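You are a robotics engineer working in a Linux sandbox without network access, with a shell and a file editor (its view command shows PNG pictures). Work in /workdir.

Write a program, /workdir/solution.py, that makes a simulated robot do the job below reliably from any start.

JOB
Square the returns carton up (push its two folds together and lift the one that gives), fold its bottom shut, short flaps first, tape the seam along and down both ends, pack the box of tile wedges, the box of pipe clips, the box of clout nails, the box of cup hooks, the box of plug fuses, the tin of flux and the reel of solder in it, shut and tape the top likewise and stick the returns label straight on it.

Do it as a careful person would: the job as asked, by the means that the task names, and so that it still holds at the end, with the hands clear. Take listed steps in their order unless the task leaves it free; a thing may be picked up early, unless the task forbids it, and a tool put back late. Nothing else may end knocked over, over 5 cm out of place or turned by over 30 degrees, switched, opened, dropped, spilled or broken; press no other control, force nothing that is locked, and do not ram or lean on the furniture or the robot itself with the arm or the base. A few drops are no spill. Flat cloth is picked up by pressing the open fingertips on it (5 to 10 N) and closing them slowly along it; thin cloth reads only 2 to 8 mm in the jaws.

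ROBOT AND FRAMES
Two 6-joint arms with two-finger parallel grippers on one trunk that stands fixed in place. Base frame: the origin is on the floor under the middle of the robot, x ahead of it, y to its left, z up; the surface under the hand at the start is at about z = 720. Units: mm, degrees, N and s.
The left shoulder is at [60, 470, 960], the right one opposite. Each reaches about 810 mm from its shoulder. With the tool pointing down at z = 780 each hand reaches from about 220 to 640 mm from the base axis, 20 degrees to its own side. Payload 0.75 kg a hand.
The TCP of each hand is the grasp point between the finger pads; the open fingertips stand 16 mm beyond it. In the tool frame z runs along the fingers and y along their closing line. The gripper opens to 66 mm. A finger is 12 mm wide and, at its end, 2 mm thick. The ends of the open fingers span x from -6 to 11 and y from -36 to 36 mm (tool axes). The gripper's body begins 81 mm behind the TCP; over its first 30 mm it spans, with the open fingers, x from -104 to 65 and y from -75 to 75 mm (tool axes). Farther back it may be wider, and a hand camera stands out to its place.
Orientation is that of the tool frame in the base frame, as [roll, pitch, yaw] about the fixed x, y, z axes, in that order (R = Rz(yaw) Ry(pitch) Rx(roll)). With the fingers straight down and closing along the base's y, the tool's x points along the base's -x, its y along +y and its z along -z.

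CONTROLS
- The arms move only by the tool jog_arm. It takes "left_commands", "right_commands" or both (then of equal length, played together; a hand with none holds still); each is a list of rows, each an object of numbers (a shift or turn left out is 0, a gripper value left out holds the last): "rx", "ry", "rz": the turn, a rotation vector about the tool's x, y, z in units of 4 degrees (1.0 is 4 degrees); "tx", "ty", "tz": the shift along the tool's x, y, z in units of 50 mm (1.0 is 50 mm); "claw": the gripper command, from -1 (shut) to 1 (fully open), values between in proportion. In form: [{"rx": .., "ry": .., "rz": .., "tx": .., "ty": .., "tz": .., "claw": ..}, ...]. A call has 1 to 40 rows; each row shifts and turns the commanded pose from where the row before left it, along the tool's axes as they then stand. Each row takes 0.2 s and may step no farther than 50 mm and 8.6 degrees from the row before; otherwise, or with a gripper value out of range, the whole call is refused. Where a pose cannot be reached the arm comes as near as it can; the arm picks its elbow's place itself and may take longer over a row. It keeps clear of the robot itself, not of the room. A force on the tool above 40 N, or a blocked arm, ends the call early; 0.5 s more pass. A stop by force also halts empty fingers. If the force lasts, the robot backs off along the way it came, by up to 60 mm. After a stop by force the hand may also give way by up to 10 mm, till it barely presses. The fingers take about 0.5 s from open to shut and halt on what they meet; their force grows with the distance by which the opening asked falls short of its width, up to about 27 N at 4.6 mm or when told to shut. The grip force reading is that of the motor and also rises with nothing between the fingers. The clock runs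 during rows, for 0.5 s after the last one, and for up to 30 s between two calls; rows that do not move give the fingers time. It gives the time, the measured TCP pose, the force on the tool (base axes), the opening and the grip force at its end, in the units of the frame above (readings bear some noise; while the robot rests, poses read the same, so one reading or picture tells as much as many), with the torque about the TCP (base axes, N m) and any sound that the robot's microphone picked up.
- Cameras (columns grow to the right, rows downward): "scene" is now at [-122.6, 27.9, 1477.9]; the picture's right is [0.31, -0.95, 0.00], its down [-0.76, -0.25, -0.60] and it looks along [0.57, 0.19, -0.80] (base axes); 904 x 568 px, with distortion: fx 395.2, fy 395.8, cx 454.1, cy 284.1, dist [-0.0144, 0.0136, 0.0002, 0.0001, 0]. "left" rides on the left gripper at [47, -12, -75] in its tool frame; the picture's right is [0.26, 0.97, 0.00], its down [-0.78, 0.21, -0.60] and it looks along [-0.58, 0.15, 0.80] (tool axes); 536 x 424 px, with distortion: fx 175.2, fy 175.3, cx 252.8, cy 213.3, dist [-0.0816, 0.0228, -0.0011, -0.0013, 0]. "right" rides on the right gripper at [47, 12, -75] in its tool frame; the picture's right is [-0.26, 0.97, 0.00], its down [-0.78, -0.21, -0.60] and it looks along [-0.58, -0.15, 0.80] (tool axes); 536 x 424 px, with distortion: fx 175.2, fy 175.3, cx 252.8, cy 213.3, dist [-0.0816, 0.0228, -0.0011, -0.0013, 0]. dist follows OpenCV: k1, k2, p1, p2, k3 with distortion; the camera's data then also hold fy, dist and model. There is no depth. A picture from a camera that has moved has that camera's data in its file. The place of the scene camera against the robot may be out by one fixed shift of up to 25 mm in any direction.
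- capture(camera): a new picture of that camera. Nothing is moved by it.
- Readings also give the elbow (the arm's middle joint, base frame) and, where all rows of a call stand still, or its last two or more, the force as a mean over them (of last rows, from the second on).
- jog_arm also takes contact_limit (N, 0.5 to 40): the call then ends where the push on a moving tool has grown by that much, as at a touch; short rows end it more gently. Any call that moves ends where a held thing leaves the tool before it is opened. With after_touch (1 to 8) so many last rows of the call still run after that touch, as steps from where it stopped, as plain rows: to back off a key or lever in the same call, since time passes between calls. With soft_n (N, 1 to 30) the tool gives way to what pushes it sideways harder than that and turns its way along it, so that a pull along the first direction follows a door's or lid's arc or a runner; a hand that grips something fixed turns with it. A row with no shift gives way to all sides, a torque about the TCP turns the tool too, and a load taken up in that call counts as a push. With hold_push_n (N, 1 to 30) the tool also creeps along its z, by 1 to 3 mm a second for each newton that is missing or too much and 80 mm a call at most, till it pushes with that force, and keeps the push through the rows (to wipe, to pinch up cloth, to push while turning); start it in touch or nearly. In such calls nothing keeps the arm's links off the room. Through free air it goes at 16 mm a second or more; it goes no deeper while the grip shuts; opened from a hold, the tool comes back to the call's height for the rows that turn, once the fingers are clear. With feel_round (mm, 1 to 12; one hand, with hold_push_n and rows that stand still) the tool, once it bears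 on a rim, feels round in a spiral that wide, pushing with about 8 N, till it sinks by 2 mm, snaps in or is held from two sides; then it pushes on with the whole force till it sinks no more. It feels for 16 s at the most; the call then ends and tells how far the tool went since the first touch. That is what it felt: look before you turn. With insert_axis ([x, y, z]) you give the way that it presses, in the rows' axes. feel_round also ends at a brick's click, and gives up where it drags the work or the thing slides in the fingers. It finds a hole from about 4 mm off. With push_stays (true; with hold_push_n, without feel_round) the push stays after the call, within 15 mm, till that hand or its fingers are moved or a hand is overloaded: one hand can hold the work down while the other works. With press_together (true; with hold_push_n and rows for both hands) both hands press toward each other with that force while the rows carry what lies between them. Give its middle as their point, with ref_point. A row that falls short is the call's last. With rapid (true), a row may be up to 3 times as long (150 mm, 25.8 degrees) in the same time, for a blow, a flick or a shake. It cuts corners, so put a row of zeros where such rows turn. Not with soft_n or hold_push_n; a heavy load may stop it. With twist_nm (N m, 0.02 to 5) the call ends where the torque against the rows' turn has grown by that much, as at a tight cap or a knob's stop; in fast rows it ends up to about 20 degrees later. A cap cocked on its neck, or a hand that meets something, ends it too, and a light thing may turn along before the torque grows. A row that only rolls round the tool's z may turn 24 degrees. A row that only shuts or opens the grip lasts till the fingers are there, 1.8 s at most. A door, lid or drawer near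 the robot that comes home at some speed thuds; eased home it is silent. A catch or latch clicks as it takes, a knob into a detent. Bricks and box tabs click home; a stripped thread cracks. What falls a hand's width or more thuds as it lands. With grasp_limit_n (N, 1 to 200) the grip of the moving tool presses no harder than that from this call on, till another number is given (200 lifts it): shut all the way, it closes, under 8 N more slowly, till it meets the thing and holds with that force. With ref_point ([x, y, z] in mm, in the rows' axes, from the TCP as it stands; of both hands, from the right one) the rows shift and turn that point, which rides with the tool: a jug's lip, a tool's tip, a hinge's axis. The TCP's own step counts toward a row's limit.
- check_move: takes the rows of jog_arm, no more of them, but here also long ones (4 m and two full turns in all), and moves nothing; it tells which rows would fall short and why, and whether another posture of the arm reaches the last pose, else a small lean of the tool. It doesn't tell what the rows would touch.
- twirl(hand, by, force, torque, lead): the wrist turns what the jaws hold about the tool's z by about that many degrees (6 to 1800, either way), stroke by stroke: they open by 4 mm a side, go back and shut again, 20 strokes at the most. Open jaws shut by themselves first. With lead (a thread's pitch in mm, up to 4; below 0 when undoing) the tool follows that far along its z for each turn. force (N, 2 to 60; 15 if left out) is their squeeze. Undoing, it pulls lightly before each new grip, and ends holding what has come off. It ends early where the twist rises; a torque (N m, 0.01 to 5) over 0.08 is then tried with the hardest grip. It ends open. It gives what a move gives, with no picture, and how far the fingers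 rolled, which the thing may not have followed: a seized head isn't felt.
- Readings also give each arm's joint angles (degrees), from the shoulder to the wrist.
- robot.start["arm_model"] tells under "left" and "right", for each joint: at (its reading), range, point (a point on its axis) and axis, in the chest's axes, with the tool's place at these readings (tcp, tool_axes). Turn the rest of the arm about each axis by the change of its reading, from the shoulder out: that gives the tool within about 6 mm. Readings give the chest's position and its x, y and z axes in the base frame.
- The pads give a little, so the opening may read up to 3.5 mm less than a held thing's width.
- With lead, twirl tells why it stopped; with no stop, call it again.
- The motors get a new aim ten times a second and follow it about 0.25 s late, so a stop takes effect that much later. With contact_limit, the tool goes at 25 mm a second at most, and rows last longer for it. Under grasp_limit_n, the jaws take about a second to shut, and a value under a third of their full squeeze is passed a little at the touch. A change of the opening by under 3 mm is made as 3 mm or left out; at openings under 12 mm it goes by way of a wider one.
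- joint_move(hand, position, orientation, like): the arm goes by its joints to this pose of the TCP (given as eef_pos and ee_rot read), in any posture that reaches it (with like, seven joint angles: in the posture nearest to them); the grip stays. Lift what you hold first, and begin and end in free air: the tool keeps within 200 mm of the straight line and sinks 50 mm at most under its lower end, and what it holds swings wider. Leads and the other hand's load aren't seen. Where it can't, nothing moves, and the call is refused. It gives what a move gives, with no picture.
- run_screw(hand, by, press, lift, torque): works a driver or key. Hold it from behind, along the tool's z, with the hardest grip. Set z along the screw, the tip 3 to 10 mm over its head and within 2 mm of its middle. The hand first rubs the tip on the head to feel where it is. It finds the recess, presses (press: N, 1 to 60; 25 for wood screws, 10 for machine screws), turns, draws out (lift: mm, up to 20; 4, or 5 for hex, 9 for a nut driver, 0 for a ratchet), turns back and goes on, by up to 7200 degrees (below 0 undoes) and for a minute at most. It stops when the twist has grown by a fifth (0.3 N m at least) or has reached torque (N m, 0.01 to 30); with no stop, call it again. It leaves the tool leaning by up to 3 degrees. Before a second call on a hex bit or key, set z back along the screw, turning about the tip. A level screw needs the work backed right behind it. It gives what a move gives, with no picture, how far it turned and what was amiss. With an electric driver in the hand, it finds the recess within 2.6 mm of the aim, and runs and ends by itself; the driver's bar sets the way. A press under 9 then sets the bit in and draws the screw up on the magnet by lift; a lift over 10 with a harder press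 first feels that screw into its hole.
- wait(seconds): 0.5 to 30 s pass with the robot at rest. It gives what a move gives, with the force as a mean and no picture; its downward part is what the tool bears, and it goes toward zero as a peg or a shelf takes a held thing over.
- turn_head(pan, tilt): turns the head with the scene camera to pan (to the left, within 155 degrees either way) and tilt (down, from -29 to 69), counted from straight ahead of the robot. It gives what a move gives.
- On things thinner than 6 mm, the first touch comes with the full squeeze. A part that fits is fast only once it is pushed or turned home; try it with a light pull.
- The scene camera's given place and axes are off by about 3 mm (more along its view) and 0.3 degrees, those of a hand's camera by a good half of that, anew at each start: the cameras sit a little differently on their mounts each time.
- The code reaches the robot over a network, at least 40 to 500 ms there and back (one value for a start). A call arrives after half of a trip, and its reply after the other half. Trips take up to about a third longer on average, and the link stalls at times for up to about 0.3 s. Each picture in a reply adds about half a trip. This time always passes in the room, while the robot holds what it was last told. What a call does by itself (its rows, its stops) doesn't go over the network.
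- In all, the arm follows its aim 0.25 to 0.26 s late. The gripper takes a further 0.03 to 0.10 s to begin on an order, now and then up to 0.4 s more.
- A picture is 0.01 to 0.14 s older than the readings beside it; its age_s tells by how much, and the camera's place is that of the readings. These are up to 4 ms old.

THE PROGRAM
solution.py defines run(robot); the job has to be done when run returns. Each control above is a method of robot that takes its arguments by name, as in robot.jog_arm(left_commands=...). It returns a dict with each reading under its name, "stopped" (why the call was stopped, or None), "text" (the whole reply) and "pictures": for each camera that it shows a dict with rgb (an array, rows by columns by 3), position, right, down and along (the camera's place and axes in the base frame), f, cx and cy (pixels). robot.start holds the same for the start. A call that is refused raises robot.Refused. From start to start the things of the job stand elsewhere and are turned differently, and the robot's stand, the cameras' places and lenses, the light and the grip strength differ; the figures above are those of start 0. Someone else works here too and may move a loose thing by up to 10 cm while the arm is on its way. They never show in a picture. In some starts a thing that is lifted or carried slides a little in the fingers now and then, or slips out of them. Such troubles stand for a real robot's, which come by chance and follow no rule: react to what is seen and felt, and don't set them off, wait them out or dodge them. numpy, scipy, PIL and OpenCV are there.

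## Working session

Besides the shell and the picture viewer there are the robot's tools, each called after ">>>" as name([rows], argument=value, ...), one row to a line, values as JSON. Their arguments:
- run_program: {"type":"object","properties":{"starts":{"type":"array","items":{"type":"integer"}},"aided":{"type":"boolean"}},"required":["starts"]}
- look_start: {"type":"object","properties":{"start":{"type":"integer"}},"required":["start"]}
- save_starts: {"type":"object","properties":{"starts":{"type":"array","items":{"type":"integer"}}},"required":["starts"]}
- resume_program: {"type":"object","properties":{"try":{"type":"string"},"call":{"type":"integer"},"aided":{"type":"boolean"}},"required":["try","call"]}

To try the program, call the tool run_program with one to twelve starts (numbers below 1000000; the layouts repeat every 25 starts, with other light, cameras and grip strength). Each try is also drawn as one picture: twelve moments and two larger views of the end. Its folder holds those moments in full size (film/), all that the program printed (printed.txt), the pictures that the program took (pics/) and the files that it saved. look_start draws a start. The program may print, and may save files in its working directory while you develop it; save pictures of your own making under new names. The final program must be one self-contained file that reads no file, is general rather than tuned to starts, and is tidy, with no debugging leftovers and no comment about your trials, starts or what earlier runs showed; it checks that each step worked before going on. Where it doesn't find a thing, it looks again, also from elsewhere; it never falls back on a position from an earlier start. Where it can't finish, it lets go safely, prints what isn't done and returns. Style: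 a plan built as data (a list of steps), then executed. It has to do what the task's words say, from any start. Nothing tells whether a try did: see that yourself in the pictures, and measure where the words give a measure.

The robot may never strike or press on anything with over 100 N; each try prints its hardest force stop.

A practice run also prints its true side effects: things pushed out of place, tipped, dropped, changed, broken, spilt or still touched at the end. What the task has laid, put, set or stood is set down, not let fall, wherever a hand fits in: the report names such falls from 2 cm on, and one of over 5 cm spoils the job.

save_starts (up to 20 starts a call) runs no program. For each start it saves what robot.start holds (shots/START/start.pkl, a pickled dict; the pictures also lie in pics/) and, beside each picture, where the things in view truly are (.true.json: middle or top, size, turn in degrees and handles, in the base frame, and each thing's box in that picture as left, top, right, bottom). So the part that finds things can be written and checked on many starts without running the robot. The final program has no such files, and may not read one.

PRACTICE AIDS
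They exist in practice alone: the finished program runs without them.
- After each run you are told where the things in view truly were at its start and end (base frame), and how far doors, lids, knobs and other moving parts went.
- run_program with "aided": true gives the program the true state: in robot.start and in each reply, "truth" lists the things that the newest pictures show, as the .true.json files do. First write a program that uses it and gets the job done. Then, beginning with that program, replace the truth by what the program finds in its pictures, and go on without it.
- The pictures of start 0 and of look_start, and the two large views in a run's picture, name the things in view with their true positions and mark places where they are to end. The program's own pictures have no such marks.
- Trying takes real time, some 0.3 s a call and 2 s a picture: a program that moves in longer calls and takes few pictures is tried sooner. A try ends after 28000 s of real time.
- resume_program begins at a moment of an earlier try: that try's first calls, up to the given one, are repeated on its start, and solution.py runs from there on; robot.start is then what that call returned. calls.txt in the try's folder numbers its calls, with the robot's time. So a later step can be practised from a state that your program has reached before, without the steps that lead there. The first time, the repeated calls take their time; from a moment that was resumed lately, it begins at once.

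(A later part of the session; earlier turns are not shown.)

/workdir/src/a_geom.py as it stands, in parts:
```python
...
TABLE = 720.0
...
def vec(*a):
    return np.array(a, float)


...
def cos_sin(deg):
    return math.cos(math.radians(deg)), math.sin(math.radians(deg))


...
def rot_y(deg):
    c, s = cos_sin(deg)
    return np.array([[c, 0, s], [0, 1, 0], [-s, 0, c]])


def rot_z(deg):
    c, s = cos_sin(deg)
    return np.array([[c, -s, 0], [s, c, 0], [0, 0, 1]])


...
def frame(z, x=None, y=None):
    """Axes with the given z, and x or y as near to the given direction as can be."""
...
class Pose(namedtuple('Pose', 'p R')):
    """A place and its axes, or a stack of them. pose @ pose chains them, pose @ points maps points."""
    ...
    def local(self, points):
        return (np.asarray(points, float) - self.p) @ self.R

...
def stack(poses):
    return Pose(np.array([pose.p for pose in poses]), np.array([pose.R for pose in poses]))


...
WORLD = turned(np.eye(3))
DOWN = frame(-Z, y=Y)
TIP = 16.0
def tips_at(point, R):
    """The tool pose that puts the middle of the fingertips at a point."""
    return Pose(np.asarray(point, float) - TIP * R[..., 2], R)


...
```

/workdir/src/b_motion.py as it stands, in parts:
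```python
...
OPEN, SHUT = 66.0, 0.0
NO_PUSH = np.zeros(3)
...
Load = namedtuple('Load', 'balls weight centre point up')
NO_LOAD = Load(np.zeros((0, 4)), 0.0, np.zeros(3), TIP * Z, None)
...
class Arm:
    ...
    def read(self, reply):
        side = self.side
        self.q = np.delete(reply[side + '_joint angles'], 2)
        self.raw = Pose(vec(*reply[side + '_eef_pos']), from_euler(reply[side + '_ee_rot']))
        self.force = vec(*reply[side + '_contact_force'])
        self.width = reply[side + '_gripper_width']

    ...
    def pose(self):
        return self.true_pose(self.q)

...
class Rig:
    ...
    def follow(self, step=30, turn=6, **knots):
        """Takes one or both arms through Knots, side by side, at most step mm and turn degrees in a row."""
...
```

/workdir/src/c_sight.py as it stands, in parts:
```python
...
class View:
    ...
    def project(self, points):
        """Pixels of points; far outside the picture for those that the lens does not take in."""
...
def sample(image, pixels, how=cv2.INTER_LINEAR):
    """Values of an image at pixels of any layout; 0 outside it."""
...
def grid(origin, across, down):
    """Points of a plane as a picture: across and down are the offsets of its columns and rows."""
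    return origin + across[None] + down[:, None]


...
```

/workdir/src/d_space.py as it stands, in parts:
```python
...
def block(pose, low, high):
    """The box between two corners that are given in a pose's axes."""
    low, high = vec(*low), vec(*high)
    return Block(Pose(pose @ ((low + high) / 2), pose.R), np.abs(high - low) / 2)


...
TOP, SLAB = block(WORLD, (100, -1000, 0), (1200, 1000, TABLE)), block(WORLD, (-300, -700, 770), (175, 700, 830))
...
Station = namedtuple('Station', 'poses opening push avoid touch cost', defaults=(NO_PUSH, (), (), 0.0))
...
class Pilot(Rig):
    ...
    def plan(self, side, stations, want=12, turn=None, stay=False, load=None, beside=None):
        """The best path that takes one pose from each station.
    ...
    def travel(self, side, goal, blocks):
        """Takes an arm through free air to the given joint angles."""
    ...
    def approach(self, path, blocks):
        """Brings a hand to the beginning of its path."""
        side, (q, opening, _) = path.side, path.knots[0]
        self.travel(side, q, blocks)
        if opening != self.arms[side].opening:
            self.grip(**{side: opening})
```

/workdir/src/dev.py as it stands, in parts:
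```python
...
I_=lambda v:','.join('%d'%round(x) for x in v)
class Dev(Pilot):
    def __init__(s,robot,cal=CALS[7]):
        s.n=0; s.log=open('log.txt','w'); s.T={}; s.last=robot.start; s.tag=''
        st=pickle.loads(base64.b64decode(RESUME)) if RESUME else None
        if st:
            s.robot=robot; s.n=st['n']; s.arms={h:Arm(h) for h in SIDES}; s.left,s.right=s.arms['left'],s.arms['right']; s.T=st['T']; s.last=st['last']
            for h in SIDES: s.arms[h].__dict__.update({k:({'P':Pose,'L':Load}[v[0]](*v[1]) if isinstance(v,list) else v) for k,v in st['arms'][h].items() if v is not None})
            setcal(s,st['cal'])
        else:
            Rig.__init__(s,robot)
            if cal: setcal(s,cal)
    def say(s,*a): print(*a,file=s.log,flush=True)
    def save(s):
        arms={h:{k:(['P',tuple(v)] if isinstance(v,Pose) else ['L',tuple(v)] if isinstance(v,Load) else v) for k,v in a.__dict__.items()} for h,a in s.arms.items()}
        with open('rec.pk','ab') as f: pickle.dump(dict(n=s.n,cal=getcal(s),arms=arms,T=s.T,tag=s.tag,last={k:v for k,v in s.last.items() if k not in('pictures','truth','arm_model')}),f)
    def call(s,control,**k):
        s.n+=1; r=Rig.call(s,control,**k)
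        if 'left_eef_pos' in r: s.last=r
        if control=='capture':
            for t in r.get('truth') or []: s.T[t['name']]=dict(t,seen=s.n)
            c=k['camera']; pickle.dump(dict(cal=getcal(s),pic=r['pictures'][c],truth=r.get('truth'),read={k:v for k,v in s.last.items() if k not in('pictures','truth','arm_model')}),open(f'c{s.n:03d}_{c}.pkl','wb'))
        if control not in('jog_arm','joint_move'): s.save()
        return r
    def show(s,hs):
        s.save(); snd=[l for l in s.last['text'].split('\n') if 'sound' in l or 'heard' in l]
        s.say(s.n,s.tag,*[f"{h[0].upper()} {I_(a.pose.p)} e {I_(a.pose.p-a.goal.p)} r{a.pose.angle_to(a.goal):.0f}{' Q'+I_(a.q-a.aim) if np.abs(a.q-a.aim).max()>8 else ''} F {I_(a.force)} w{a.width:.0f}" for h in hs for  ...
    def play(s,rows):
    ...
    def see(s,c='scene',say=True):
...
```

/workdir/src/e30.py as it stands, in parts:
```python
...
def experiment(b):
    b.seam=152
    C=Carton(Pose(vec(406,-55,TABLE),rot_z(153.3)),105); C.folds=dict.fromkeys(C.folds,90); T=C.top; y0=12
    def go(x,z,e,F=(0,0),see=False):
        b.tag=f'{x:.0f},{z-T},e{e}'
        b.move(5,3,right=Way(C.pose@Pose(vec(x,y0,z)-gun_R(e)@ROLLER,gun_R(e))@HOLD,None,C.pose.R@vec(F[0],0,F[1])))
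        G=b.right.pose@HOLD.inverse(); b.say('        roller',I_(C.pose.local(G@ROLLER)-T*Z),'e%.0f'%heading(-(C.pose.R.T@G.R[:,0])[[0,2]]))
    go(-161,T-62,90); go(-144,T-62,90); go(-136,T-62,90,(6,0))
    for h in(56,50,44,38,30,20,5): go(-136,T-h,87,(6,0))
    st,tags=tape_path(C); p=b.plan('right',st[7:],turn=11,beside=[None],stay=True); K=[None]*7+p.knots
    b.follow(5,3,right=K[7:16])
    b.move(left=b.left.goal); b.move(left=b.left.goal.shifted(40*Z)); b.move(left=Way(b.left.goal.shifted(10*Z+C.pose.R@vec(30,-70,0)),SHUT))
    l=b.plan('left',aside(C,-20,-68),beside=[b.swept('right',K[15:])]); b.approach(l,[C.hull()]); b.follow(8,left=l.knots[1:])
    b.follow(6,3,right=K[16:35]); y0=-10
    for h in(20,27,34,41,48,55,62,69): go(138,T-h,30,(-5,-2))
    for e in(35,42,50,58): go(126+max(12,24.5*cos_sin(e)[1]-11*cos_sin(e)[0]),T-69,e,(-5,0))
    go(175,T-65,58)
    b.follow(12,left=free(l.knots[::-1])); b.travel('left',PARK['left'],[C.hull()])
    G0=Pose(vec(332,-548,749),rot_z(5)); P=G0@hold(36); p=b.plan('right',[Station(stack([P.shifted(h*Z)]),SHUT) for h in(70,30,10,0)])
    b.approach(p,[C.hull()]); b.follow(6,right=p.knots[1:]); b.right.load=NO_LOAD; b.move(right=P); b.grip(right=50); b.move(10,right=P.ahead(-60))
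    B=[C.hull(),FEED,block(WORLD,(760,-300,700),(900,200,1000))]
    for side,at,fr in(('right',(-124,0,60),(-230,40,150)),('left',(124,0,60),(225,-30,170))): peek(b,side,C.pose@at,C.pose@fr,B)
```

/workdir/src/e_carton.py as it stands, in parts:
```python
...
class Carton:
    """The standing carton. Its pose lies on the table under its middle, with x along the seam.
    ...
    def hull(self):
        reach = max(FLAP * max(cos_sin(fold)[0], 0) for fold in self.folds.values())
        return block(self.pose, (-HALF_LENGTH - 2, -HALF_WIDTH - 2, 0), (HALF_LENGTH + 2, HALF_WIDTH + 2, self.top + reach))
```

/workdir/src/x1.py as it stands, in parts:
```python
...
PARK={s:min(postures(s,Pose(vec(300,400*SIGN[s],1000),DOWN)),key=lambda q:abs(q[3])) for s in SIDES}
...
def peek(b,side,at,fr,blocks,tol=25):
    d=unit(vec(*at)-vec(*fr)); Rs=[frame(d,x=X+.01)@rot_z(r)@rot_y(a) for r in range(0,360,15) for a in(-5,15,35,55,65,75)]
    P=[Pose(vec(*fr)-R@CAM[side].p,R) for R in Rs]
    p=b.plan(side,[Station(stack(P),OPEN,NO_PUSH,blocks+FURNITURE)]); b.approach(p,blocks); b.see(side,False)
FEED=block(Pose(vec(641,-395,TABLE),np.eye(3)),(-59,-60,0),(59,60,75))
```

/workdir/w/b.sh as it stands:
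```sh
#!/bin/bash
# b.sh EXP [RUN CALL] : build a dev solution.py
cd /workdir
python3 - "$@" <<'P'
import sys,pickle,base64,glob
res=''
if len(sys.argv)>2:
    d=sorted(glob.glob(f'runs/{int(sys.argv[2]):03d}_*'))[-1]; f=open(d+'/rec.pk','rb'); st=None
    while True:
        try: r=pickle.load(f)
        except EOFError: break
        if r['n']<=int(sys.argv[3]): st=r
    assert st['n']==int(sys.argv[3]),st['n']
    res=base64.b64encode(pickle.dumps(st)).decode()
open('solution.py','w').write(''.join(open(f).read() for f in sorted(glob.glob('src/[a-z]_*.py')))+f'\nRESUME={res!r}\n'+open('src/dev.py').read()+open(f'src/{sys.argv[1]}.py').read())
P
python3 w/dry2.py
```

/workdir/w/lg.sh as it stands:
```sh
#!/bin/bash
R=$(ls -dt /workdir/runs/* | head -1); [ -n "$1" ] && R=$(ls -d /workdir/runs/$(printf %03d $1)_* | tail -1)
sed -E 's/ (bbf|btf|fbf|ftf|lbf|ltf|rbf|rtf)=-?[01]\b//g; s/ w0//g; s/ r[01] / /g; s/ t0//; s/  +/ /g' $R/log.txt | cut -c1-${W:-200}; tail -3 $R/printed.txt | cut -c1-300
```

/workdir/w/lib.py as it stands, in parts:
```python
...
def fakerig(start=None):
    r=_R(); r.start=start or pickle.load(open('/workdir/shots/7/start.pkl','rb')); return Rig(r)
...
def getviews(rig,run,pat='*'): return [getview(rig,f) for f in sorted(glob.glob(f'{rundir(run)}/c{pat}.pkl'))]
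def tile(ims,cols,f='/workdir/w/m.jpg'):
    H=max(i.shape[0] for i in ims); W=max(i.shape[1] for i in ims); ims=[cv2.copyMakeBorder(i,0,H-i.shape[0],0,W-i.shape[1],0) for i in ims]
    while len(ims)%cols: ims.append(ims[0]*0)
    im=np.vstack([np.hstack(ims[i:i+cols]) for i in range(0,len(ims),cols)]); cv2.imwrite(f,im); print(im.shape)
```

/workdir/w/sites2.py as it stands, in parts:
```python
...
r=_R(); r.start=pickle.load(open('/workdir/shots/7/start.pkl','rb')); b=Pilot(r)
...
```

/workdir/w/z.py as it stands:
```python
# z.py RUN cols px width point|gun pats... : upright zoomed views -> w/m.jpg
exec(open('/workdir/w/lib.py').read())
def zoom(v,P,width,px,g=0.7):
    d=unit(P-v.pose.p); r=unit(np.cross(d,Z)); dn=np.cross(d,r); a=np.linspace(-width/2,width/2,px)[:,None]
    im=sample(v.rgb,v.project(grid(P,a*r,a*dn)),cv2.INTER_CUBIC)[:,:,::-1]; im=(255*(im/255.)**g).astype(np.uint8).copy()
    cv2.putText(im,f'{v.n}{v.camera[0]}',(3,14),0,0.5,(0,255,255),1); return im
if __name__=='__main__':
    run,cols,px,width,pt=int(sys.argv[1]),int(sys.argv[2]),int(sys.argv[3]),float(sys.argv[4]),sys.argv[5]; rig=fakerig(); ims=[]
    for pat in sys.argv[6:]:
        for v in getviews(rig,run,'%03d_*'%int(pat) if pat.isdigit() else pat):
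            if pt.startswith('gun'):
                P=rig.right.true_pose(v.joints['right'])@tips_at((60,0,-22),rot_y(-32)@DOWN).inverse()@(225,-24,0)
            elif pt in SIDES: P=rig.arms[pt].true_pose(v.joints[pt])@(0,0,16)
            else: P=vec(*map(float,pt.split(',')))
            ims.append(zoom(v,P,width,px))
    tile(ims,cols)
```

>>> resume_program(try="044_start7", call=309, aided=true)

```text
start 7: the program ran to its end; ended at 953 s after 46 calls; force stops 0; side effects: none; picture: runs/046_start7/film.png
truly, at the start (base frame, mm): returns carton middle [390.0, -75.0, 722.0], turned -90.0 degrees; box of tile wedges middle [391.0, 173.0, 738.0], turned -16.0 degrees; returns carton inside top [345.0, -75.0, 808.0], turned -90.0 degrees; box of pipe clips middle [247.0, 144.0, 737.0], turned -10.0 degrees; box of clout nails middle [556.0, 247.0, 736.0], turned 45.0 degrees; box of cup hooks middle [244.0, 295.0, 734.0], turned -54.0 degrees; box of plug fuses middle [572.0, -89.0, 731.0], turned -177.0 degrees; tin of flux middle [621.0, 72.0, 737.0], turned -66.0 degrees; reel of solder middle [452.0, 312.0, 734.0], turned -78.0 degrees; returns label middle [615.0, -395.0, 795.0], turned -90.0 degrees; returns carton front bottom flap middle [296.0, -75.0, 722.0], turned to 0.0 degrees (shut 90.0, open 0.0); returns carton left bottom flap middle [300.0, -40.0, 729.0], turned to 0.0 degrees (shut 90.0, open 0.0); returns carton left wall middle [390.0, -40.0, 729.0], turned to 2.0 degrees (shut 90.0, open 0.0); returns carton back bottom flap middle [296.0, -245.0, 732.0], turned to 0.0 degrees (shut 90.0, open 0.0); returns carton back wall middle [390.0, -245.0, 732.0], turned to 178.0 degrees (shut 90.0, open 0.0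); returns carton left top flap middle [480.0, -40.0, 729.0], turned to 0.0 degrees (shut 90.0, open 0.0)
truly, at the end (base frame, mm): returns label middle [615.0, -395.0, 795.0], turned -90.0 degrees; returns carton right wall middle [514.0, -112.0, 772.0], turned to 88.5 degrees (shut 90.0, open 0.0); returns carton left wall middle [298.0, -1.0, 772.0], turned to 88.5 degrees (shut 90.0, open 0.0); returns carton left top flap middle [336.0, -19.0, 819.0], turned to 90.0 degrees (shut 90.0, open 0.0); returns carton right top flap middle [475.0, -93.0, 819.0], turned to 90.0 degrees (shut 90.0, open 0.0); returns carton front top flap middle [424.0, -17.0, 823.0], turned to 90.3 degrees (shut 90.0, open 0.0); returns carton back top flap middle [388.0, -96.0, 823.0], turned to 90.1 degrees (shut 90.0, open 0.0); carton leaflet middle [779.0, -40.0, 853.0], turned -90.0 degrees; returns carton back wall middle [368.0, -135.0, 772.0], turned to 91.5 degrees (shut 90.0, open 0.0); label feeder middle [641.0, -395.0, 757.0], turned -90.0 degrees; red tape gun middle [433.0, -521.0, 749.0], turned 1.0 degrees
truly, parts that move: returns carton front bottom flap turns from 90 (shut) to 0 (open) degrees: 0 at the start, 0 to 90.1 on the way, 90 at the end; returns carton left bottom flap turns from 90 (shut) to 0 (open) degrees: 0 at the start, 0 to 89.8 on the way, 89.7 at the end; returns carton left wall turns from 90 (shut) to 0 (open) degrees: 2 at the start, 2 to 88.5 on the way, 88.5 at the end; returns carton back bottom flap turns from 90 (shut) to 0 (open) degrees: 0 at the start, 0 to 90 on the way, 90 at the end; returns carton back wall turns from 90 (shut) to 0 (open) degrees: 178 at the start, 91.5 to 178 on the way, 91.5 at the end; returns carton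 left top flap turns from 90 (shut) to 0 (open) degrees: 0 at the start, 0 to 143.1 on the way, 90 at the end; returns carton front top flap turns from 90 (shut) to 0 (open) degrees: 0.9 at the start, 0.9 to 90.3 on the way, 90.3 at the end; returns carton back top flap turns from 90 (shut) to 0 (open) degrees: -0.1 at the start, -0.6 to 90.3 on the way, 90.1 at the end
```

```bash
cd /workdir; w/lg.sh 46 | cut -c1-110 | paste - - | head -42; python3 - <<'E'
exec(open('/workdir/w/z.py').read().split("if __name__")[0])
rig=fakerig(); V=getviews(rig,46); C=Pose(vec(406,-55,720),rot_z(153.3))
a=np.arange(-90,90,.33)[:,None]; h=np.arange(115,-8,-.33)[:,None]
ims=[]
for v,s in zip(V,(-1,1)):
    im=sample(v.rgb,v.project(C@grid(vec(s*124,0,0),a*Y*s,h*Z)),cv2.INTER_CUBIC)[:,:,::-1]; ims.append((255*np.clip(im/np.percentile(im,97),0,1)).astype(np.uint8))
tile(ims,2)
E
```

```text
310 -161,-62,e90 R 580,-148,947 e 1,-3,-1 F 6,2,-6 w22	 roller -163,13,-63 e90
311 -144,-62,e90 R 564,-139,947 e 1,-1,-1 F 6,2,-6 w22	 roller -145,12,-62 e90
312 -136,-62,e90 R 553,-132,947 e -3,2,-1 F 9,0,-5 w22 heard: rip	 roller -130,12,-63 e91
313 -136,-56,e87 R 544,-127,953 e -4,3,-3 F 10,0,-6 w22 heard: rip	 roller -127,12,-58 e88
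314 -136,-50,e87 R 541,-126,956 e -6,3,-6 F 7,0,-7 w22	 roller -126,14,-55 e88
315 -136,-44,e87 R 542,-125,964 e -5,5,-3 F 5,-1,-7 w22 heard: snap, rip	 roller -126,11,-46 e88
316 -136,-38,e87 R 543,-124,971 e -5,5,-2 F 5,-1,-8 w22	 roller -126,11,-39 e88
317 -136,-30,e87 R 542,-125,979 e -5,5,-2 F 5,-1,-8 w22	 roller -126,11,-32 e88
318 -136,-20,e87 R 542,-124,988 e -5,6,-4 F 6,-1,-8 w22 heard: rip	 roller -126,10,-23 e88
319 -136,-5,e87 R 542,-124,1004 e -5,5,-2 F 5,-2,-8 w22 heard: rip	 roller -126,11,-6 e88
321 R 388,-37,999 e 2,-2,-1 F 1,0,0 w22 heard: rip	322 L 310,-7,842 e -1,2,2 F -3,5,8 w65
323 L 308,-10,883 e -4,-2,2 F 0,-2,-2 w66	324 L 317,65,890 e 1,-2,0 F 1,-4,-1
325 L 460,5,879 e 0,-2,3 F -5,4,0	326 L 458,7,837 e -2,0,-3 F 1,2,17
328 R 154,80,930 e -3,-1,-2 r2 F -1,1,-2 w22	329 138,-20,e30 R 159,87,925 e -5,-1,-1 F -4,-4,-2 w22 heard: rip
 roller 144,-8,-24 e31	330 138,-27,e30 R 158,89,922 e -5,1,3 F -7,1,0 w22
 roller 144,-11,-26 e31	331 138,-34,e30 R 158,90,915 e -5,1,3 F -6,1,0 w22
 roller 144,-11,-32 e31	332 138,-41,e30 R 158,90,909 e -5,2,4 F -6,1,0 w22
 roller 145,-12,-39 e31	333 138,-48,e30 R 159,90,902 e -4,2,3 F -5,2,0 w22
 roller 144,-13,-46 e31	334 138,-55,e30 R 159,90,895 e -4,2,4 F -6,0,0 w22
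 roller 144,-12,-54 e31	335 138,-62,e30 R 158,90,885 e -5,1,1 F -5,0,0 w22
 roller 145,-11,-63 e31	336 138,-69,e30 R 158,90,885 e -5,2,7 F -6,-5,5 w22
 roller 145,-11,-63 e31	337 138,-69,e35 R 166,85,895 e -7,2,5 F -6,7,-6 w22
 roller 145,-12,-64 e35	338 138,-69,e42 R 181,78,908 e -8,3,3 F -6,8,-6 w22
 roller 145,-12,-65 e42	339 138,-69,e50 R 201,68,924 e -7,2,5 F -5,7,-5 w22
 roller 144,-12,-63 e50	340 141,-69,e58 R 218,60,939 e -9,3,8 r2 F -5,7,-2 w22 heard: snap, rip, snap
 roller 146,-12,-59 e57	341 175,-65,e58 R 196,71,939 e 0,-1,4 F 1,-4,-4 w22
 roller 174,-10,-61 e58	342 L 461,5,881 e 1,-2,5 F 1,-1,-2
343 L 297,406,1001 e -1,-2,0 F 4,-1,1	345 R 384,-547,814 e 2,-3,4 F 2,-1,-7 w22
346 R 383,-547,742 e 1,-4,3 F -2,1,-1 w22	347 R 383,-547,742 e 1,-3,2 F -1,0,-2 w22
348 grip R 383,-546,742 e 1,-3,2 F -1,0,-1 w50	349 R 349,-551,791 e 1,-4,3 F 2,-1,-3 w50
350 R 581,-132,811 e 0,0,3 F -4,-2,1 w50	351 grip R 582,-132,810 e 1,-1,3 F -4,-2,2 w66
 [352r]	353 L 250,62,810 e -4,-1,1 F -1,3,1
354 grip L 249,61,809 e -4,-1,0 F -2,3,2 w66	 [355l]
(373, 1092, 3)
```

View /workdir/w/m.jpg

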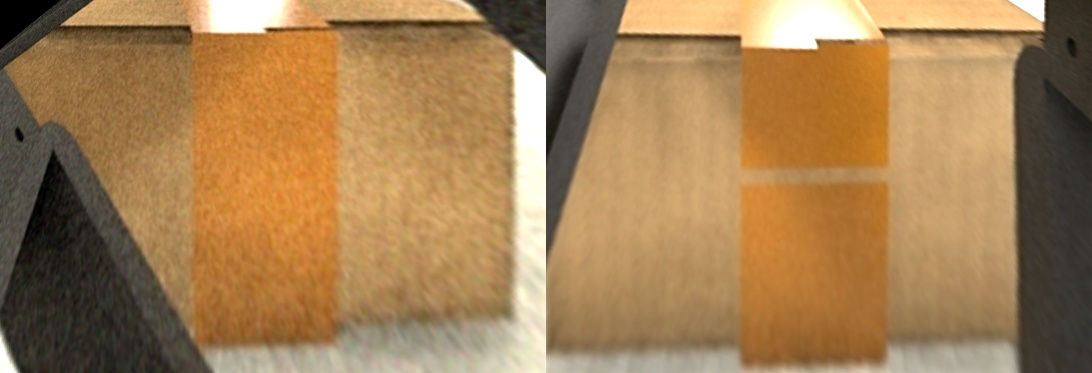

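```bash
cd /workdir; sed -e 's/y0=12/y0=0/; s/y0=-10/y0=0/; s/go(-161,T-62,90); go(-144,T-62,90); go(-136,T-62,90,(6,0))/go(-161,T-50,90); go(-144,T-50,90); go(-136,T-50,90,(6,0))/; s/for h in(56,50,44,38,30,20,5)/for h in(44,38,30,5)/; s/for h in(20,27,34,41,48,55,62,69): go(138,T-h,30,(-5,-2))/for h in(20,34,48,55,60,65,70,75,80): go(138,T-h,min(38,30+(h-20)\/4),(-5,-2))/; s/for e in(35,42,50,58): go(126+max(12,24.5\*cos_sin(e)\[1\]-11\*cos_sin(e)\[0\]),T-69/for e in(42,46,50,54,58): go(126+max(12,24.5*cos_sin(e)[1]-11*cos_sin(e)[0]),T-80/; s/go(175,T-65,58)/go(175,T-75,58)/' src/e30.py > src/e31.py; w/b.sh e31 44 309; cat > w/ends.py <<'E'
exec(open('/workdir/w/z.py').read().split("if __name__")[0])
rig=fakerig(); V=getviews(rig,int(sys.argv[1])); C=Pose(vec(406,-55,720),rot_z(153.3))
a=np.arange(-60,60,.4)[:,None]; h=np.arange(115,-8,-.4)[:,None]
ims=[]
for v,s in zip(V[-2:],(-1,1)):
    im=sample(v.rgb,v.project(C@grid(vec(s*124,0,0),a*Y*s,h*Z)),cv2.INTER_CUBIC)[:,:,::-1]; ims.append((255*np.clip(im/np.percentile(im,97),0,1)).astype(np.uint8))
tile(ims,2)
E
```

```text
dry ok
```

>>> resume_program(try="044_start7", call=309, aided=true)

```text
start 7: the program ran to its end; ended at 949 s after 45 calls; force stops 0; side effects: none; picture: runs/047_start7/film.png
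truly, at the start (base frame, mm): returns carton middle [390.0, -75.0, 722.0], turned -90.0 degrees; box of tile wedges middle [391.0, 173.0, 738.0], turned -16.0 degrees; returns carton inside top [345.0, -75.0, 808.0], turned -90.0 degrees; box of pipe clips middle [247.0, 144.0, 737.0], turned -10.0 degrees; box of clout nails middle [556.0, 247.0, 736.0], turned 45.0 degrees; box of cup hooks middle [244.0, 295.0, 734.0], turned -54.0 degrees; box of plug fuses middle [572.0, -89.0, 731.0], turned -177.0 degrees; tin of flux middle [621.0, 72.0, 737.0], turned -66.0 degrees; reel of solder middle [452.0, 312.0, 734.0], turned -78.0 degrees; returns label middle [615.0, -395.0, 795.0], turned -90.0 degrees; returns carton front bottom flap middle [296.0, -75.0, 722.0], turned to 0.0 degrees (shut 90.0, open 0.0); returns carton left bottom flap middle [300.0, -40.0, 729.0], turned to 0.0 degrees (shut 90.0, open 0.0); returns carton left wall middle [390.0, -40.0, 729.0], turned to 2.0 degrees (shut 90.0, open 0.0); returns carton back bottom flap middle [296.0, -245.0, 732.0], turned to 0.0 degrees (shut 90.0, open 0.0); returns carton back wall middle [390.0, -245.0, 732.0], turned to 178.0 degrees (shut 90.0, open 0.0); returns carton left top flap middle [480.0, -40.0, 729.0], turned to 0.0 degrees (shut 90.0, open 0.0)
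truly, at the end (base frame, mm): returns label middle [615.0, -395.0, 795.0], turned -90.0 degrees; returns carton right wall middle [514.0, -112.0, 772.0], turned to 88.4 degrees (shut 90.0, open 0.0); returns carton left wall middle [298.0, -1.0, 772.0], turned to 88.4 degrees (shut 90.0, open 0.0); returns carton left top flap middle [336.0, -19.0, 819.0], turned to 90.0 degrees (shut 90.0, open 0.0); returns carton right top flap middle [475.0, -93.0, 819.0], turned to 90.0 degrees (shut 90.0, open 0.0); returns carton front top flap middle [424.0, -16.0, 823.0], turned to 90.3 degrees (shut 90.0, open 0.0); returns carton back top flap middle [388.0, -96.0, 823.0], turned to 90.0 degrees (shut 90.0, open 0.0); carton leaflet middle [779.0, -40.0, 853.0], turned -90.0 degrees; returns carton back wall middle [368.0, -134.0, 772.0], turned to 91.6 degrees (shut 90.0, open 0.0); label feeder middle [641.0, -395.0, 757.0], turned -90.0 degrees; red tape gun middle [448.0, -502.0, 749.0], turned -11.0 degrees
truly, parts that move: returns carton front bottom flap turns from 90 (shut) to 0 (open) degrees: 0 at the start, 0 to 0 on the way, 0 at the end; returns carton left bottom flap turns from 90 (shut) to 0 (open) degrees: 0 at the start, 0 to 0 on the way, 0 at the end; returns carton left wall turns from 90 (shut) to 0 (open) degrees: 2 at the start, 2 to 88.5 on the way, 88.4 at the end; returns carton back bottom flap turns from 90 (shut) to 0 (open) degrees: 0 at the start, 0 to 0 on the way, 0 at the end; returns carton back wall turns from 90 (shut) to 0 (open) degrees: 178 at the start, 91.5 to 178 on the way, 91.6 at the end; returns carton left top flap turns from 90 (shut) to 0 (open) degrees: 0 at the start, 0 to 90 on the way, 90 at the end; returns carton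 front top flap turns from 90 (shut) to 0 (open) degrees: 90.3 at the start, 90.3 to 90.3 on the way, 90.3 at the end; returns carton back top flap turns from 90 (shut) to 0 (open) degrees: 90.3 at the start, 90 to 90.3 on the way, 90 at the end
```

```bash
cd /workdir; w/lg.sh | cut -c1-110 | tr '\n' '~' | sed 's/~ roller/ roller/g' | tr '~' '\n' | grep roller; python3 w/ends.py 47
```

```text
310 -161,-50,e90 R 584,-135,957 e 1,-1,-3 F 1,0,-7 w22 roller -160,2,-52 e90
311 -144,-50,e90 R 570,-129,959 e 1,-2,0 F 7,2,-5 w22 roller -145,2,-50 e90
312 -136,-50,e90 R 558,-120,958 e -3,3,-2 F 9,0,-5 w22 heard: rip roller -130,0,-51 e90
313 -136,-44,e87 R 548,-115,964 e -4,3,-3 F 10,1,-6 w22 heard: snap, rip roller -128,1,-46 e88
314 -136,-38,e87 R 547,-114,969 e -6,4,-5 F 6,-1,-8 w22 roller -126,1,-42 e88
315 -136,-30,e87 R 548,-114,979 e -5,5,-2 F 5,-1,-7 w22 roller -126,-1,-32 e88
316 -136,-5,e87 R 548,-114,1004 e -5,5,-2 F 6,-1,-8 w22 roller -126,-2,-7 e88
326 138,-20,e30.0 R 154,80,927 e -5,1,0 F -7,2,-1 w22 heard: rip roller 144,0,-22 e31
327 138,-34,e33.5 R 159,77,920 e -7,1,-1 F -7,6,-6 w22 roller 144,0,-34 e33
328 138,-48,e37.0 R 166,73,914 e -7,1,-1 F -6,7,-4 w22 heard: rip roller 144,0,-49 e37
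329 138,-55,e38 R 169,73,913 e -7,2,3 F -6,6,-4 w22 heard: snap, rip roller 145,-1,-53 e38
330 138,-60,e38 R 170,72,906 e -6,1,1 F -6,3,0 w22 roller 145,0,-60 e39
331 138,-65,e38 R 170,72,899 e -6,1,-1 F -7,1,1 w22 heard: rip roller 145,0,-67 e38
332 138,-70,e38 R 169,72,896 e -6,1,0 F -6,2,0 w22 roller 145,0,-71 e39
333 138,-75,e38 R 169,73,889 e -6,1,-1 F -5,1,-1 w22 roller 145,-1,-77 e39
334 138,-80,e38 R 170,72,885 e -5,1,0 F -5,4,0 w22 roller 145,-1,-81 e39
335 138,-80,e42 R 178,68,893 e -6,1,-1 F -5,9,-8 w22 roller 145,0,-82 e42
336 138,-80,e46 R 187,63,900 e -7,1,-1 F -6,8,-7 w22 roller 145,0,-81 e46
337 138,-80,e50 R 194,60,912 e -10,3,4 r2 F -7,8,-5 w22 roller 144,-2,-74 e49
338 139,-80,e54 R 202,58,920 e -11,6,6 r3 F -6,7,-2 w22 roller 146,-5,-71 e52
339 141,-80,e58 R 209,54,927 e -14,6,8 r3 F -7,7,-1 w22 roller 150,-5,-70 e56
340 175,-75,e58 R 193,63,925 e 1,0,0 F 0,-4,-4 w22 roller 174,0,-75 e58
(308, 600, 3)
```

View /workdir/w/m.jpg

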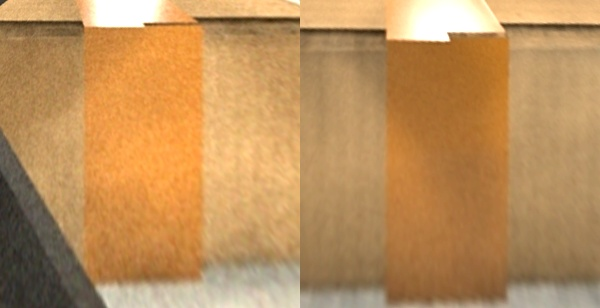

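```bash
cd /workdir; w/lg.sh 34 | tail -32 | cut -c1-150 | grep -v '^ \['; echo; w/lg.sh 35 | cut -c1-130 | grep -v '^ \[' | tail -32;  echo; w/lg.sh 37 | cut -c1-130 | grep -v '^ \['
```

```text
81 R 383,-545,980 e 0,-1,0 F 2,0,-6 w22
 gun h err 0,0,0
85 R 398,-110,1145 e -1,1,2 r2 F -1,-2,-5 w22
 gun h err -3,-1,-5
87 R 397,-108,1098 e -2,3,0 r2 F 0,0,-2 w22
89 R 397,-108,1082 e -2,4,-2 r3 F -1,1,7 w22 heard: rip
 gun h err -3,-1,-6
92 R 372,-84,1081 e 1,-1,-3 r3 F -1,-4,2 w22 heard: rip
95 R 367,-79,1108 e -1,0,0 r2 F 1,1,-6 w22

98 R 339,-53,1080 e -5,2,-4 r2 F -1,-4,-1 w22 heard: rip, rip
99 L 353,30,972 e 1,1,-1 F 3,-4,-1
 C 388,-113,720 134.6
(60, -60, 180) 1.05
101 jump L 403,69,945 e 1,1,-1 F -2,4,0
102 jump L 475,-13,1087 e 1,1,1 F -4,3,-1
103 jump L 441,-53,958 e 1,-1,1 F -5,5,0
104 L 440,-53,923 e -1,-1,3 F 2,-1,19
106 R 281,5,1081 e -6,3,-3 r2 F 0,-4,0 w22 heard: rip, rip
108 R 232,50,1075 e -12,5,-9 F -1,-4,-4 w22 heard: rip
 C 390,-112,720 134.6
111 R 242,55,1072 e 7,-3,0 r3 F -1,0,-3 w22
114 R 237,59,1067 e 1,1,13 r2 F -4,4,8 w22 heard: rip
116 R 230,65,1060 e -6,7,27 r4 F -5,8,15 w22
118 R 222,69,1053 e -14,11,40 r7 F -7,9,20 w22

89 130,12,e28 R 95,53,1031 e -8,0,-7 r4 F 0,-4,-4 w22
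 gun h err 0,-3,-5 roller 146,2,185
91 148,10,e26 R 72,60,1030 e -12,-1,0 r3 F 2,-5,-4 w22
 gun h err 0,-3,-5 roller 164,2,192
93 150,-5,e25 R 71,63,1013 e -9,1,1 r3 F 0,0,-2 w22
 gun h err -1,-3,-4 roller 163,-1,178
95 140,-15,e25 R 90,58,1000 e 1,-1,-3 r2 F 0,1,-3 w22
 gun h err -1,-2,-4 roller 142,1,167
97 138,-20,e25 R 92,57,997 e 1,-1,-1 F -4,3,-1 w22 heard: rip
 gun h err -1,-3,-4 roller 137,0,168
99 138,-45,e25 R 92,57,973 e 1,-1,0 F -5,2,-1 w22 heard: rip
 gun h err -2,-4,-4 roller 137,0,144
101 138,-65,e25 R 92,57,952 e 1,-1,-1 F -4,1,-1 w22
 gun h err -2,-3,-4 roller 137,0,123
103 138,-65,e35 R 111,50,977 e 0,0,0 F -5,6,-5 w22
 gun h err -2,-3,-3 roller 136,0,126
105 138,-65,e45 R 135,40,999 e 1,0,0 F -4,6,-5 w22
 gun h err -2,-3,-3 roller 134,0,126
107 139.7598842852188,-65,e55 R 156,32,1018 e -2,1,3 r2 F -4,7,-3 w22 heard: snap
 gun h err -1,-4,-3 roller 138,-1,129
109 143.55573990325024,-65,e65 R 177,22,1034 e -6,3,9 r2 F -6,7,0 w22
 gun h err 0,-5,-3 roller 147,-3,133
111 146.81817324795443,-65,e75 R 200,13,1046 e -10,4,15 r3 F -6,7,4 w22
 gun h err 1,-5,-2 roller 155,-6,139
```

```bash
cd /workdir; tail -22 runs/047_start7/calls.txt | cut -c1-150; python3 - <<'E'
s=open('/workdir/src/dev.py').read()
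s=s.replace("""        if 'left_eef_pos' in r: s.last=r
""","""        if 'left_eef_pos' in r: s.last=r
        s.snd+=[l for l in (r.get('text') or '').split('\\n') if 'heard' in l]
""").replace("s.n=0; s.log","s.n=0; s.snd=[]; s.log").replace("s.save(); snd=[l for l in s.last['text'].split('\\n') if 'sound' in l or 'heard' in l]","s.save(); snd,s.snd=s.snd,[]")
open('/workdir/src/dev.py','w').write(s)
E
sed -e 's/for h in(20,34,48,55,60,65,70,75,80): go(138,T-h,min(38,30+(h-20)\/4),(-5,-2))/for h in(20,34,44): go(138,T-h,32,(-7,-2))/; s/for e in(42,46,50,54,58): go(126+max(12,24.5\*cos_sin(e)\[1\]-11\*cos_sin(e)\[0\]),T-80/for e in(38,42,46,50,54,58): go(126+max(12,24.5*cos_sin(e)[1]-11*cos_sin(e)[0]),T-44/; s/go(175,T-75,58)/go(175,T-44,58); go(175,T-15,30); go(138,T-15,30,(-7,0)); go(138,T-25,30,(-7,0)); go(160,T-25,30); go(160,T+60,30); b.see(); go(160,T+130,30); b.see()/; s/go(-161,T-50,90); go(-144,T-50,90); go(-136,T-50,90,(6,0))/go(-161,T-40,90); go(-144,T-40,90); go(-136,T-40,90,(6,0))/; s/for h in(44,38,30,5)/for h in(30,5)/' src/e31.py > src/e32.py; w/b.sh e32 44 309
```

```text
333 897.4 s jog_arm
334 898.4 s jog_arm
335 899.7 s jog_arm
336 901.1 s jog_arm
337 902.4 s jog_arm
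338 903.8 s jog_arm
339 905.1 s jog_arm
340 907.5 s jog_arm
341 909.6 s jog_arm
342 913.0 s jog_arm
343 924.4 s jog_arm
344 928.3 s jog_arm
345 931.9 s jog_arm
346 932.8 s jog_arm
347 934.0 s jog_arm
348 935.9 s jog_arm
349 941.4 s jog_arm
350 943.0 s jog_arm
351 943.2 s capture
352 946.9 s jog_arm
353 948.2 s jog_arm
354 948.5 s capture
dry ok
```

>>> resume_program(try="044_start7", call=309, aided=true)

```text
start 7: the program ran to its end; ended at 957 s after 46 calls; force stops 0; side effects: none; picture: runs/048_start7/film.png
truly, at the start (base frame, mm): returns carton middle [390.0, -75.0, 722.0], turned -90.0 degrees; box of tile wedges middle [391.0, 173.0, 738.0], turned -16.0 degrees; returns carton inside top [345.0, -75.0, 808.0], turned -90.0 degrees; box of pipe clips middle [247.0, 144.0, 737.0], turned -10.0 degrees; box of clout nails middle [556.0, 247.0, 736.0], turned 45.0 degrees; box of cup hooks middle [244.0, 295.0, 734.0], turned -54.0 degrees; box of plug fuses middle [572.0, -89.0, 731.0], turned -177.0 degrees; tin of flux middle [621.0, 72.0, 737.0], turned -66.0 degrees; reel of solder middle [452.0, 312.0, 734.0], turned -78.0 degrees; returns label middle [615.0, -395.0, 795.0], turned -90.0 degrees; returns carton front bottom flap middle [296.0, -75.0, 722.0], turned to 0.0 degrees (shut 90.0, open 0.0); returns carton left bottom flap middle [300.0, -40.0, 729.0], turned to 0.0 degrees (shut 90.0, open 0.0); returns carton left wall middle [390.0, -40.0, 729.0], turned to 2.0 degrees (shut 90.0, open 0.0); returns carton back bottom flap middle [296.0, -245.0, 732.0], turned to 0.0 degrees (shut 90.0, open 0.0); returns carton back wall middle [390.0, -245.0, 732.0], turned to 178.0 degrees (shut 90.0, open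 0.0); returns carton left top flap middle [480.0, -40.0, 729.0], turned to 0.0 degrees (shut 90.0, open 0.0)
truly, at the end (base frame, mm): returns label middle [615.0, -395.0, 795.0], turned -90.0 degrees; returns carton right wall middle [514.0, -112.0, 772.0], turned to 88.4 degrees (shut 90.0, open 0.0); returns carton left wall middle [298.0, -1.0, 772.0], turned to 88.4 degrees (shut 90.0, open 0.0); returns carton left top flap middle [336.0, -19.0, 819.0], turned to 90.0 degrees (shut 90.0, open 0.0); returns carton right top flap middle [475.0, -93.0, 819.0], turned to 90.0 degrees (shut 90.0, open 0.0); returns carton front top flap middle [424.0, -16.0, 823.0], turned to 90.3 degrees (shut 90.0, open 0.0); returns carton back top flap middle [388.0, -96.0, 823.0], turned to 90.0 degrees (shut 90.0, open 0.0); carton leaflet middle [779.0, -40.0, 853.0], turned -90.0 degrees; returns carton back wall middle [368.0, -134.0, 772.0], turned to 91.6 degrees (shut 90.0, open 0.0); label feeder middle [641.0, -395.0, 757.0], turned -90.0 degrees; red tape gun middle [447.0, -504.0, 749.0], turned -9.0 degrees
truly, parts that move: returns carton front bottom flap turns from 90 (shut) to 0 (open) degrees: 0 at the start, 0 to 0 on the way, 0 at the end; returns carton left bottom flap turns from 90 (shut) to 0 (open) degrees: 0 at the start, 0 to 0 on the way, 0 at the end; returns carton left wall turns from 90 (shut) to 0 (open) degrees: 2 at the start, 2 to 88.5 on the way, 88.4 at the end; returns carton back bottom flap turns from 90 (shut) to 0 (open) degrees: 0 at the start, 0 to 0 on the way, 0 at the end; returns carton back wall turns from 90 (shut) to 0 (open) degrees: 178 at the start, 91.5 to 178 on the way, 91.6 at the end; returns carton left top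 flap turns from 90 (shut) to 0 (open) degrees: 0 at the start, 0 to 90 on the way, 90 at the end; returns carton front top flap turns from 90 (shut) to 0 (open) degrees: 90.3 at the start, 90.3 to 90.3 on the way, 90.3 at the end; returns carton back top flap turns from 90 (shut) to 0 (open) degrees: 90.3 at the start, 90 to 90.3 on the way, 90 at the end
```

```bash
cd /workdir; w/lg.sh | cut -c1-110 | tr '\n' '~' | sed 's/~ roller/ roller/g' | tr '~' '\n' | grep -E 'roller|heard'; python3 w/ends.py 48; cp w/m.jpg w/m1.jpg; python3 w/z.py 48 2 308 420 300,0,850 '*scene'; python3 -c "
import cv2,numpy as np
cv2.imwrite('w/m.jpg',np.hstack([cv2.imread('w/m1.jpg'),cv2.imread('w/m.jpg')]))"
```

```text
310 -161,-40,e90 R 583,-135,970 e 0,-1,0 F 2,1,-7 w22 roller -161,1,-40 e90
311 -144,-40,e90 R 570,-128,969 e 1,-2,-1 F 7,3,-6 w22 roller -145,1,-41 e90
312 -136,-40,e90 R 558,-120,968 e -3,3,-1 F 10,0,-6 w22 heard: rip roller -130,0,-41 e91
313 -136,-30,e87 R 548,-115,978 e -5,4,-3 F 10,1,-6 w22 heard: rip roller -128,1,-33 e88
314 -136,-5,e87 R 549,-114,1003 e -4,4,-3 F 5,0,-7 w22 roller -128,-1,-7 e88
316 R 388,-36,999 e 2,-1,-1 F 1,2,1 w22 heard: rip, rip heard: rip
323 R 155,81,929 e -2,1,-2 r2 F -2,0,-2 w22 heard: rip, rip, rip, rip, rip, rip
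324 138,-20,e32 R 158,78,928 e -5,1,-3 F -8,8,-6 w22 heard: rip roller 143,0,-24 e32
325 138,-34,e32 R 157,79,918 e -6,2,1 F -8,2,1 w22 roller 144,-1,-33 e32
326 138,-44,e32 R 157,80,910 e -6,2,3 F -6,3,0 w22 heard: rip roller 144,-2,-42 e32
327 138,-44,e38 R 169,73,922 e -6,2,1 F -6,6,-6 w22 roller 144,-1,-43 e38
328 138,-44,e42 R 178,69,932 e -7,2,2 F -6,8,-6 w22 roller 144,-1,-41 e42
329 138,-44,e46 R 188,64,940 e -6,2,3 F -4,8,-6 w22 roller 143,-2,-41 e46
330 138,-44,e50 R 197,59,947 e -7,3,3 F -5,7,-5 w22 roller 144,-2,-40 e50
331 139,-44,e54 R 206,55,954 e -7,3,4 r2 F -5,7,-5 w22 heard: snap roller 145,-2,-39 e53
332 141,-44,e58 R 219,49,957 e -3,1,2 F -5,7,-5 w22 roller 142,0,-41 e57
333 175,-44,e58 R 191,63,957 e -1,0,2 F 1,-5,-3 w22 roller 175,0,-42 e58
334 175,-15,e30 R 126,97,933 e 1,1,2 F 1,-4,-2 w22 roller 176,-1,-14 e30
335 138,-15,e30 R 158,79,934 e -1,-1,2 F -6,8,-7 w22 heard: rip roller 137,0,-11 e29
336 138,-25,e30 R 157,80,923 e -1,0,2 r2 F -6,2,-1 w22 heard: rip roller 136,0,-20 e29
337 160,-25,e30 R 139,89,923 e -1,0,2 F 0,-5,-2 w22 roller 160,0,-23 e30
338 160,60,e30 R 140,90,1006 e 0,1,-1 F 1,2,-7 w22 roller 160,-1,59 e30
340 160,130,e30 R 139,89,1076 e 0,0,0 F 0,1,-7 w22 heard: snap roller 160,0,129 e30
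(308, 600, 3)
(308, 616, 3)
```

View /workdir/w/m.jpg

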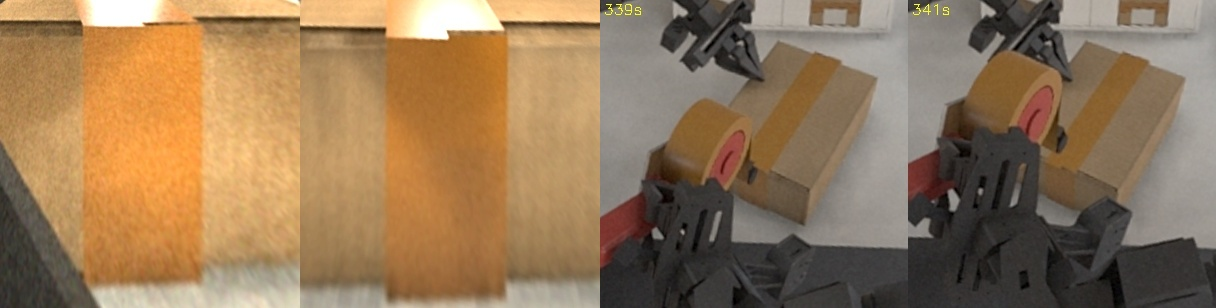

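```bash
cd /workdir
cat > /tmp/y.py <<'E'
def experiment(b):
    b.seam=152
    C=Carton(Pose(vec(406,-55,TABLE),rot_z(153.3)),105); C.folds=dict.fromkeys(C.folds,90); T=C.top; B=[C.hull(),FEED,block(WORLD,(760,-300,700),(900,200,1000))]
    def lab(c='scene'):
        b.see(c,False); t=b.T['returns label']; b.say('      label',t['seen'],I_(C.pose.local(t['centre'])),t['yaw']-153.3+270,t['tilt'],t['foot_top_z'])
    def at(x,h,t,op=SHUT): return Station(stack([tips_at(C.pose@(x,42,T+h),C.pose.R@frame(rot_y(-t)@-X,x=s*Y)) for s in(1,-1)]),op,NO_PUSH,(),[C.hull()])
    peek(b,'left',C.pose@(0,42,T+10),C.pose@(-30,-150,T+70),B)
    st=[at(27,90,20),at(27,60,20)]+[at(-57+98*cos_sin(a)[0],3+98*cos_sin(a)[1],t) for a,t in((30,20),(22,20),(15,22),(8,25),(2,28))]+[at(41,10,28,12),at(55,10,28,12),at(75,14,28,12),at(85,40,28,12)]
    p=b.plan('right',st); b.say(p.picks,p.room,I_(p.knots[0].q),I_(p.knots[6].q))
    b.right.load=Load(np.array([[x,y,z,12] for x in(-28,0,28) for y in(-15,15) for z in(40,75,105)],float),0.05,TIP*Z,TIP*Z,None)
    b.approach(p,B); b.right.load=NO_LOAD; lab('left'); b.see('right',False)
    for k in p.knots[1:]: b.follow(5,right=[k]); lab('left')
    R=np.array([C.pose.R@rot_z(a)@rot_y(l)@DOWN for a in range(0,360,30) for l in(0,15,30)])
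    st=[Station(tips_at(C.pose@(x,42,T+h),R),SHUT,-f*Z,(),[C.hull()]) for x,h,f in((-45,30,0),(-45,5,0),(-45,0,8),(0,0,8),(50,0,8),(50,5,0),(50,40,0))]
    p=b.plan('right',st); b.approach(p,B)
    for i,j in((1,3),(3,5),(5,7)): b.follow(6,right=p.knots[i:j]); lab('left')
    b.travel('right',PARK['right'],B); lab('left'); lab()
E
cat src/x1.py /tmp/y.py > src/e33.py; w/b.sh e33 45 377; head -8 w/dry/log.txt | cut -c1-200
```

```text
dry ok
378  L 465,-11,896 e 3,-1,27 r2 F -2,2,1 w66
   [379l]
[np.int64(1), np.int64(1), np.int64(1), np.int64(1), np.int64(1), np.int64(1), np.int64(1), np.int64(1), np.int64(1), np.int64(1), np.int64(1)] 10.254402160644531 75,40,82,117,-90,33 75,47,82,123,-82,
380  R 349,-71,927 e 0,3,7 r1 F 4,1,-3 w0
   [381l]
      label 377 -274,240,168 26.69999999999999 41 [853.0, 923.0]
   [382r]
383  R 349,-70,896 e 0,3,5 r1 F 4,1,-3 w0
```

>>> resume_program(try="045_start7", call=377, aided=true)

```text
start 7: the program ran to its end; ended at 1032 s after 36 calls; force stops 0; side effects: none; picture: runs/049_start7/film.png
truly, at the start (base frame, mm): returns carton middle [390.0, -75.0, 722.0], turned -90.0 degrees; box of tile wedges middle [391.0, 173.0, 738.0], turned -16.0 degrees; returns carton inside top [345.0, -75.0, 808.0], turned -90.0 degrees; box of pipe clips middle [247.0, 144.0, 737.0], turned -10.0 degrees; box of clout nails middle [556.0, 247.0, 736.0], turned 45.0 degrees; box of cup hooks middle [244.0, 295.0, 734.0], turned -54.0 degrees; box of plug fuses middle [572.0, -89.0, 731.0], turned -177.0 degrees; tin of flux middle [621.0, 72.0, 737.0], turned -66.0 degrees; reel of solder middle [452.0, 312.0, 734.0], turned -78.0 degrees; returns label middle [615.0, -395.0, 795.0], turned -90.0 degrees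; returns carton front bottom flap middle [296.0, -75.0, 722.0], turned to 0.0 degrees (shut 90.0, open 0.0); returns carton left bottom flap middle [300.0, -40.0, 729.0], turned to 0.0 degrees (shut 90.0, open 0.0); returns carton left wall middle [390.0, -40.0, 729.0], turned to 2.0 degrees (shut 90.0, open 0.0); returns carton back bottom flap middle [296.0, -245.0, 732.0], turned to 0.0 degrees (shut 90.0, open 0.0); returns carton back wall middle [390.0, -245.0, 732.0], turned to 178.0 degrees (shut 90.0, open 0.0); returns carton left top flap middle [480.0, -40.0, 729.0], turned to 0.0 degrees (shut 90.0, open 0.0)
truly, at the end (base frame, mm): returns carton middle [397.0, 50.0, 772.0], turned -32.0 degrees; returns label middle [335.0, -56.0, 825.0], turned -122.0 degrees; returns carton right top flap middle [419.0, -67.0, 819.0], turned to 89.9 degrees (shut 90.0, open 0.0); returns carton front top flap middle [374.0, 14.0, 823.0], turned to 90.1 degrees (shut 90.0, open 0.0); returns carton right wall middle [456.0, -89.0, 772.0], turned to 88.5 degrees (shut 90.0, open 0.0); returns carton back top flap middle [331.0, -62.0, 823.0], turned to 90.1 degrees (shut 90.0, open 0.0); returns carton left top flap middle [286.0, 18.0, 819.0], turned to 89.9 degrees (shut 90.0, open 0.0); returns carton back wall middle [308.0, -99.0, 772.0], turned to 91.5 degrees (shut 90.0, open 0.0); returns carton left wall middle [249.0, 40.0, 772.0], turned to 88.5 degrees (shut 90.0, open 0.0); red tape gun middle [431.0, -528.0, 749.0], turned 4.0 degrees; carton leaflet middle [779.0, -40.0, 853.0], turned -90.0 degrees; label feeder middle [641.0, -395.0, 757.0], turned -90.0 degrees
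truly, parts that move: returns carton front bottom flap turns from 90 (shut) to 0 (open) degrees: 0 at the start, 0 to 0 on the way, 0 at the end; returns carton left bottom flap turns from 90 (shut) to 0 (open) degrees: 0 at the start, 0 to 0 on the way, 0 at the end; returns carton left wall turns from 90 (shut) to 0 (open) degrees: 2 at the start, 2 to 88.5 on the way, 88.5 at the end; returns carton back bottom flap turns from 90 (shut) to 0 (open) degrees: 0 at the start, 0 to 0 on the way, 0 at the end; returns carton back wall turns from 90 (shut) to 0 (open) degrees: 178 at the start, 91.5 to 178 on the way, 91.5 at the end; returns carton left top flap turns from 90 (shut) to 0 (open) degrees: 0 at the start, 0 to 90 on the way, 89.9 at the end; returns carton right top flap turns from 90 (shut) to 0 (open) degrees: 89.9 at the start, 89.9 to 89.9 on the way, 89.9 at the end; returns carton right wall turns from 90 (shut) to 0 (open) degrees: 88.4 at the start, 88.4 to 88.5 on the way, 88.5 at the end
```

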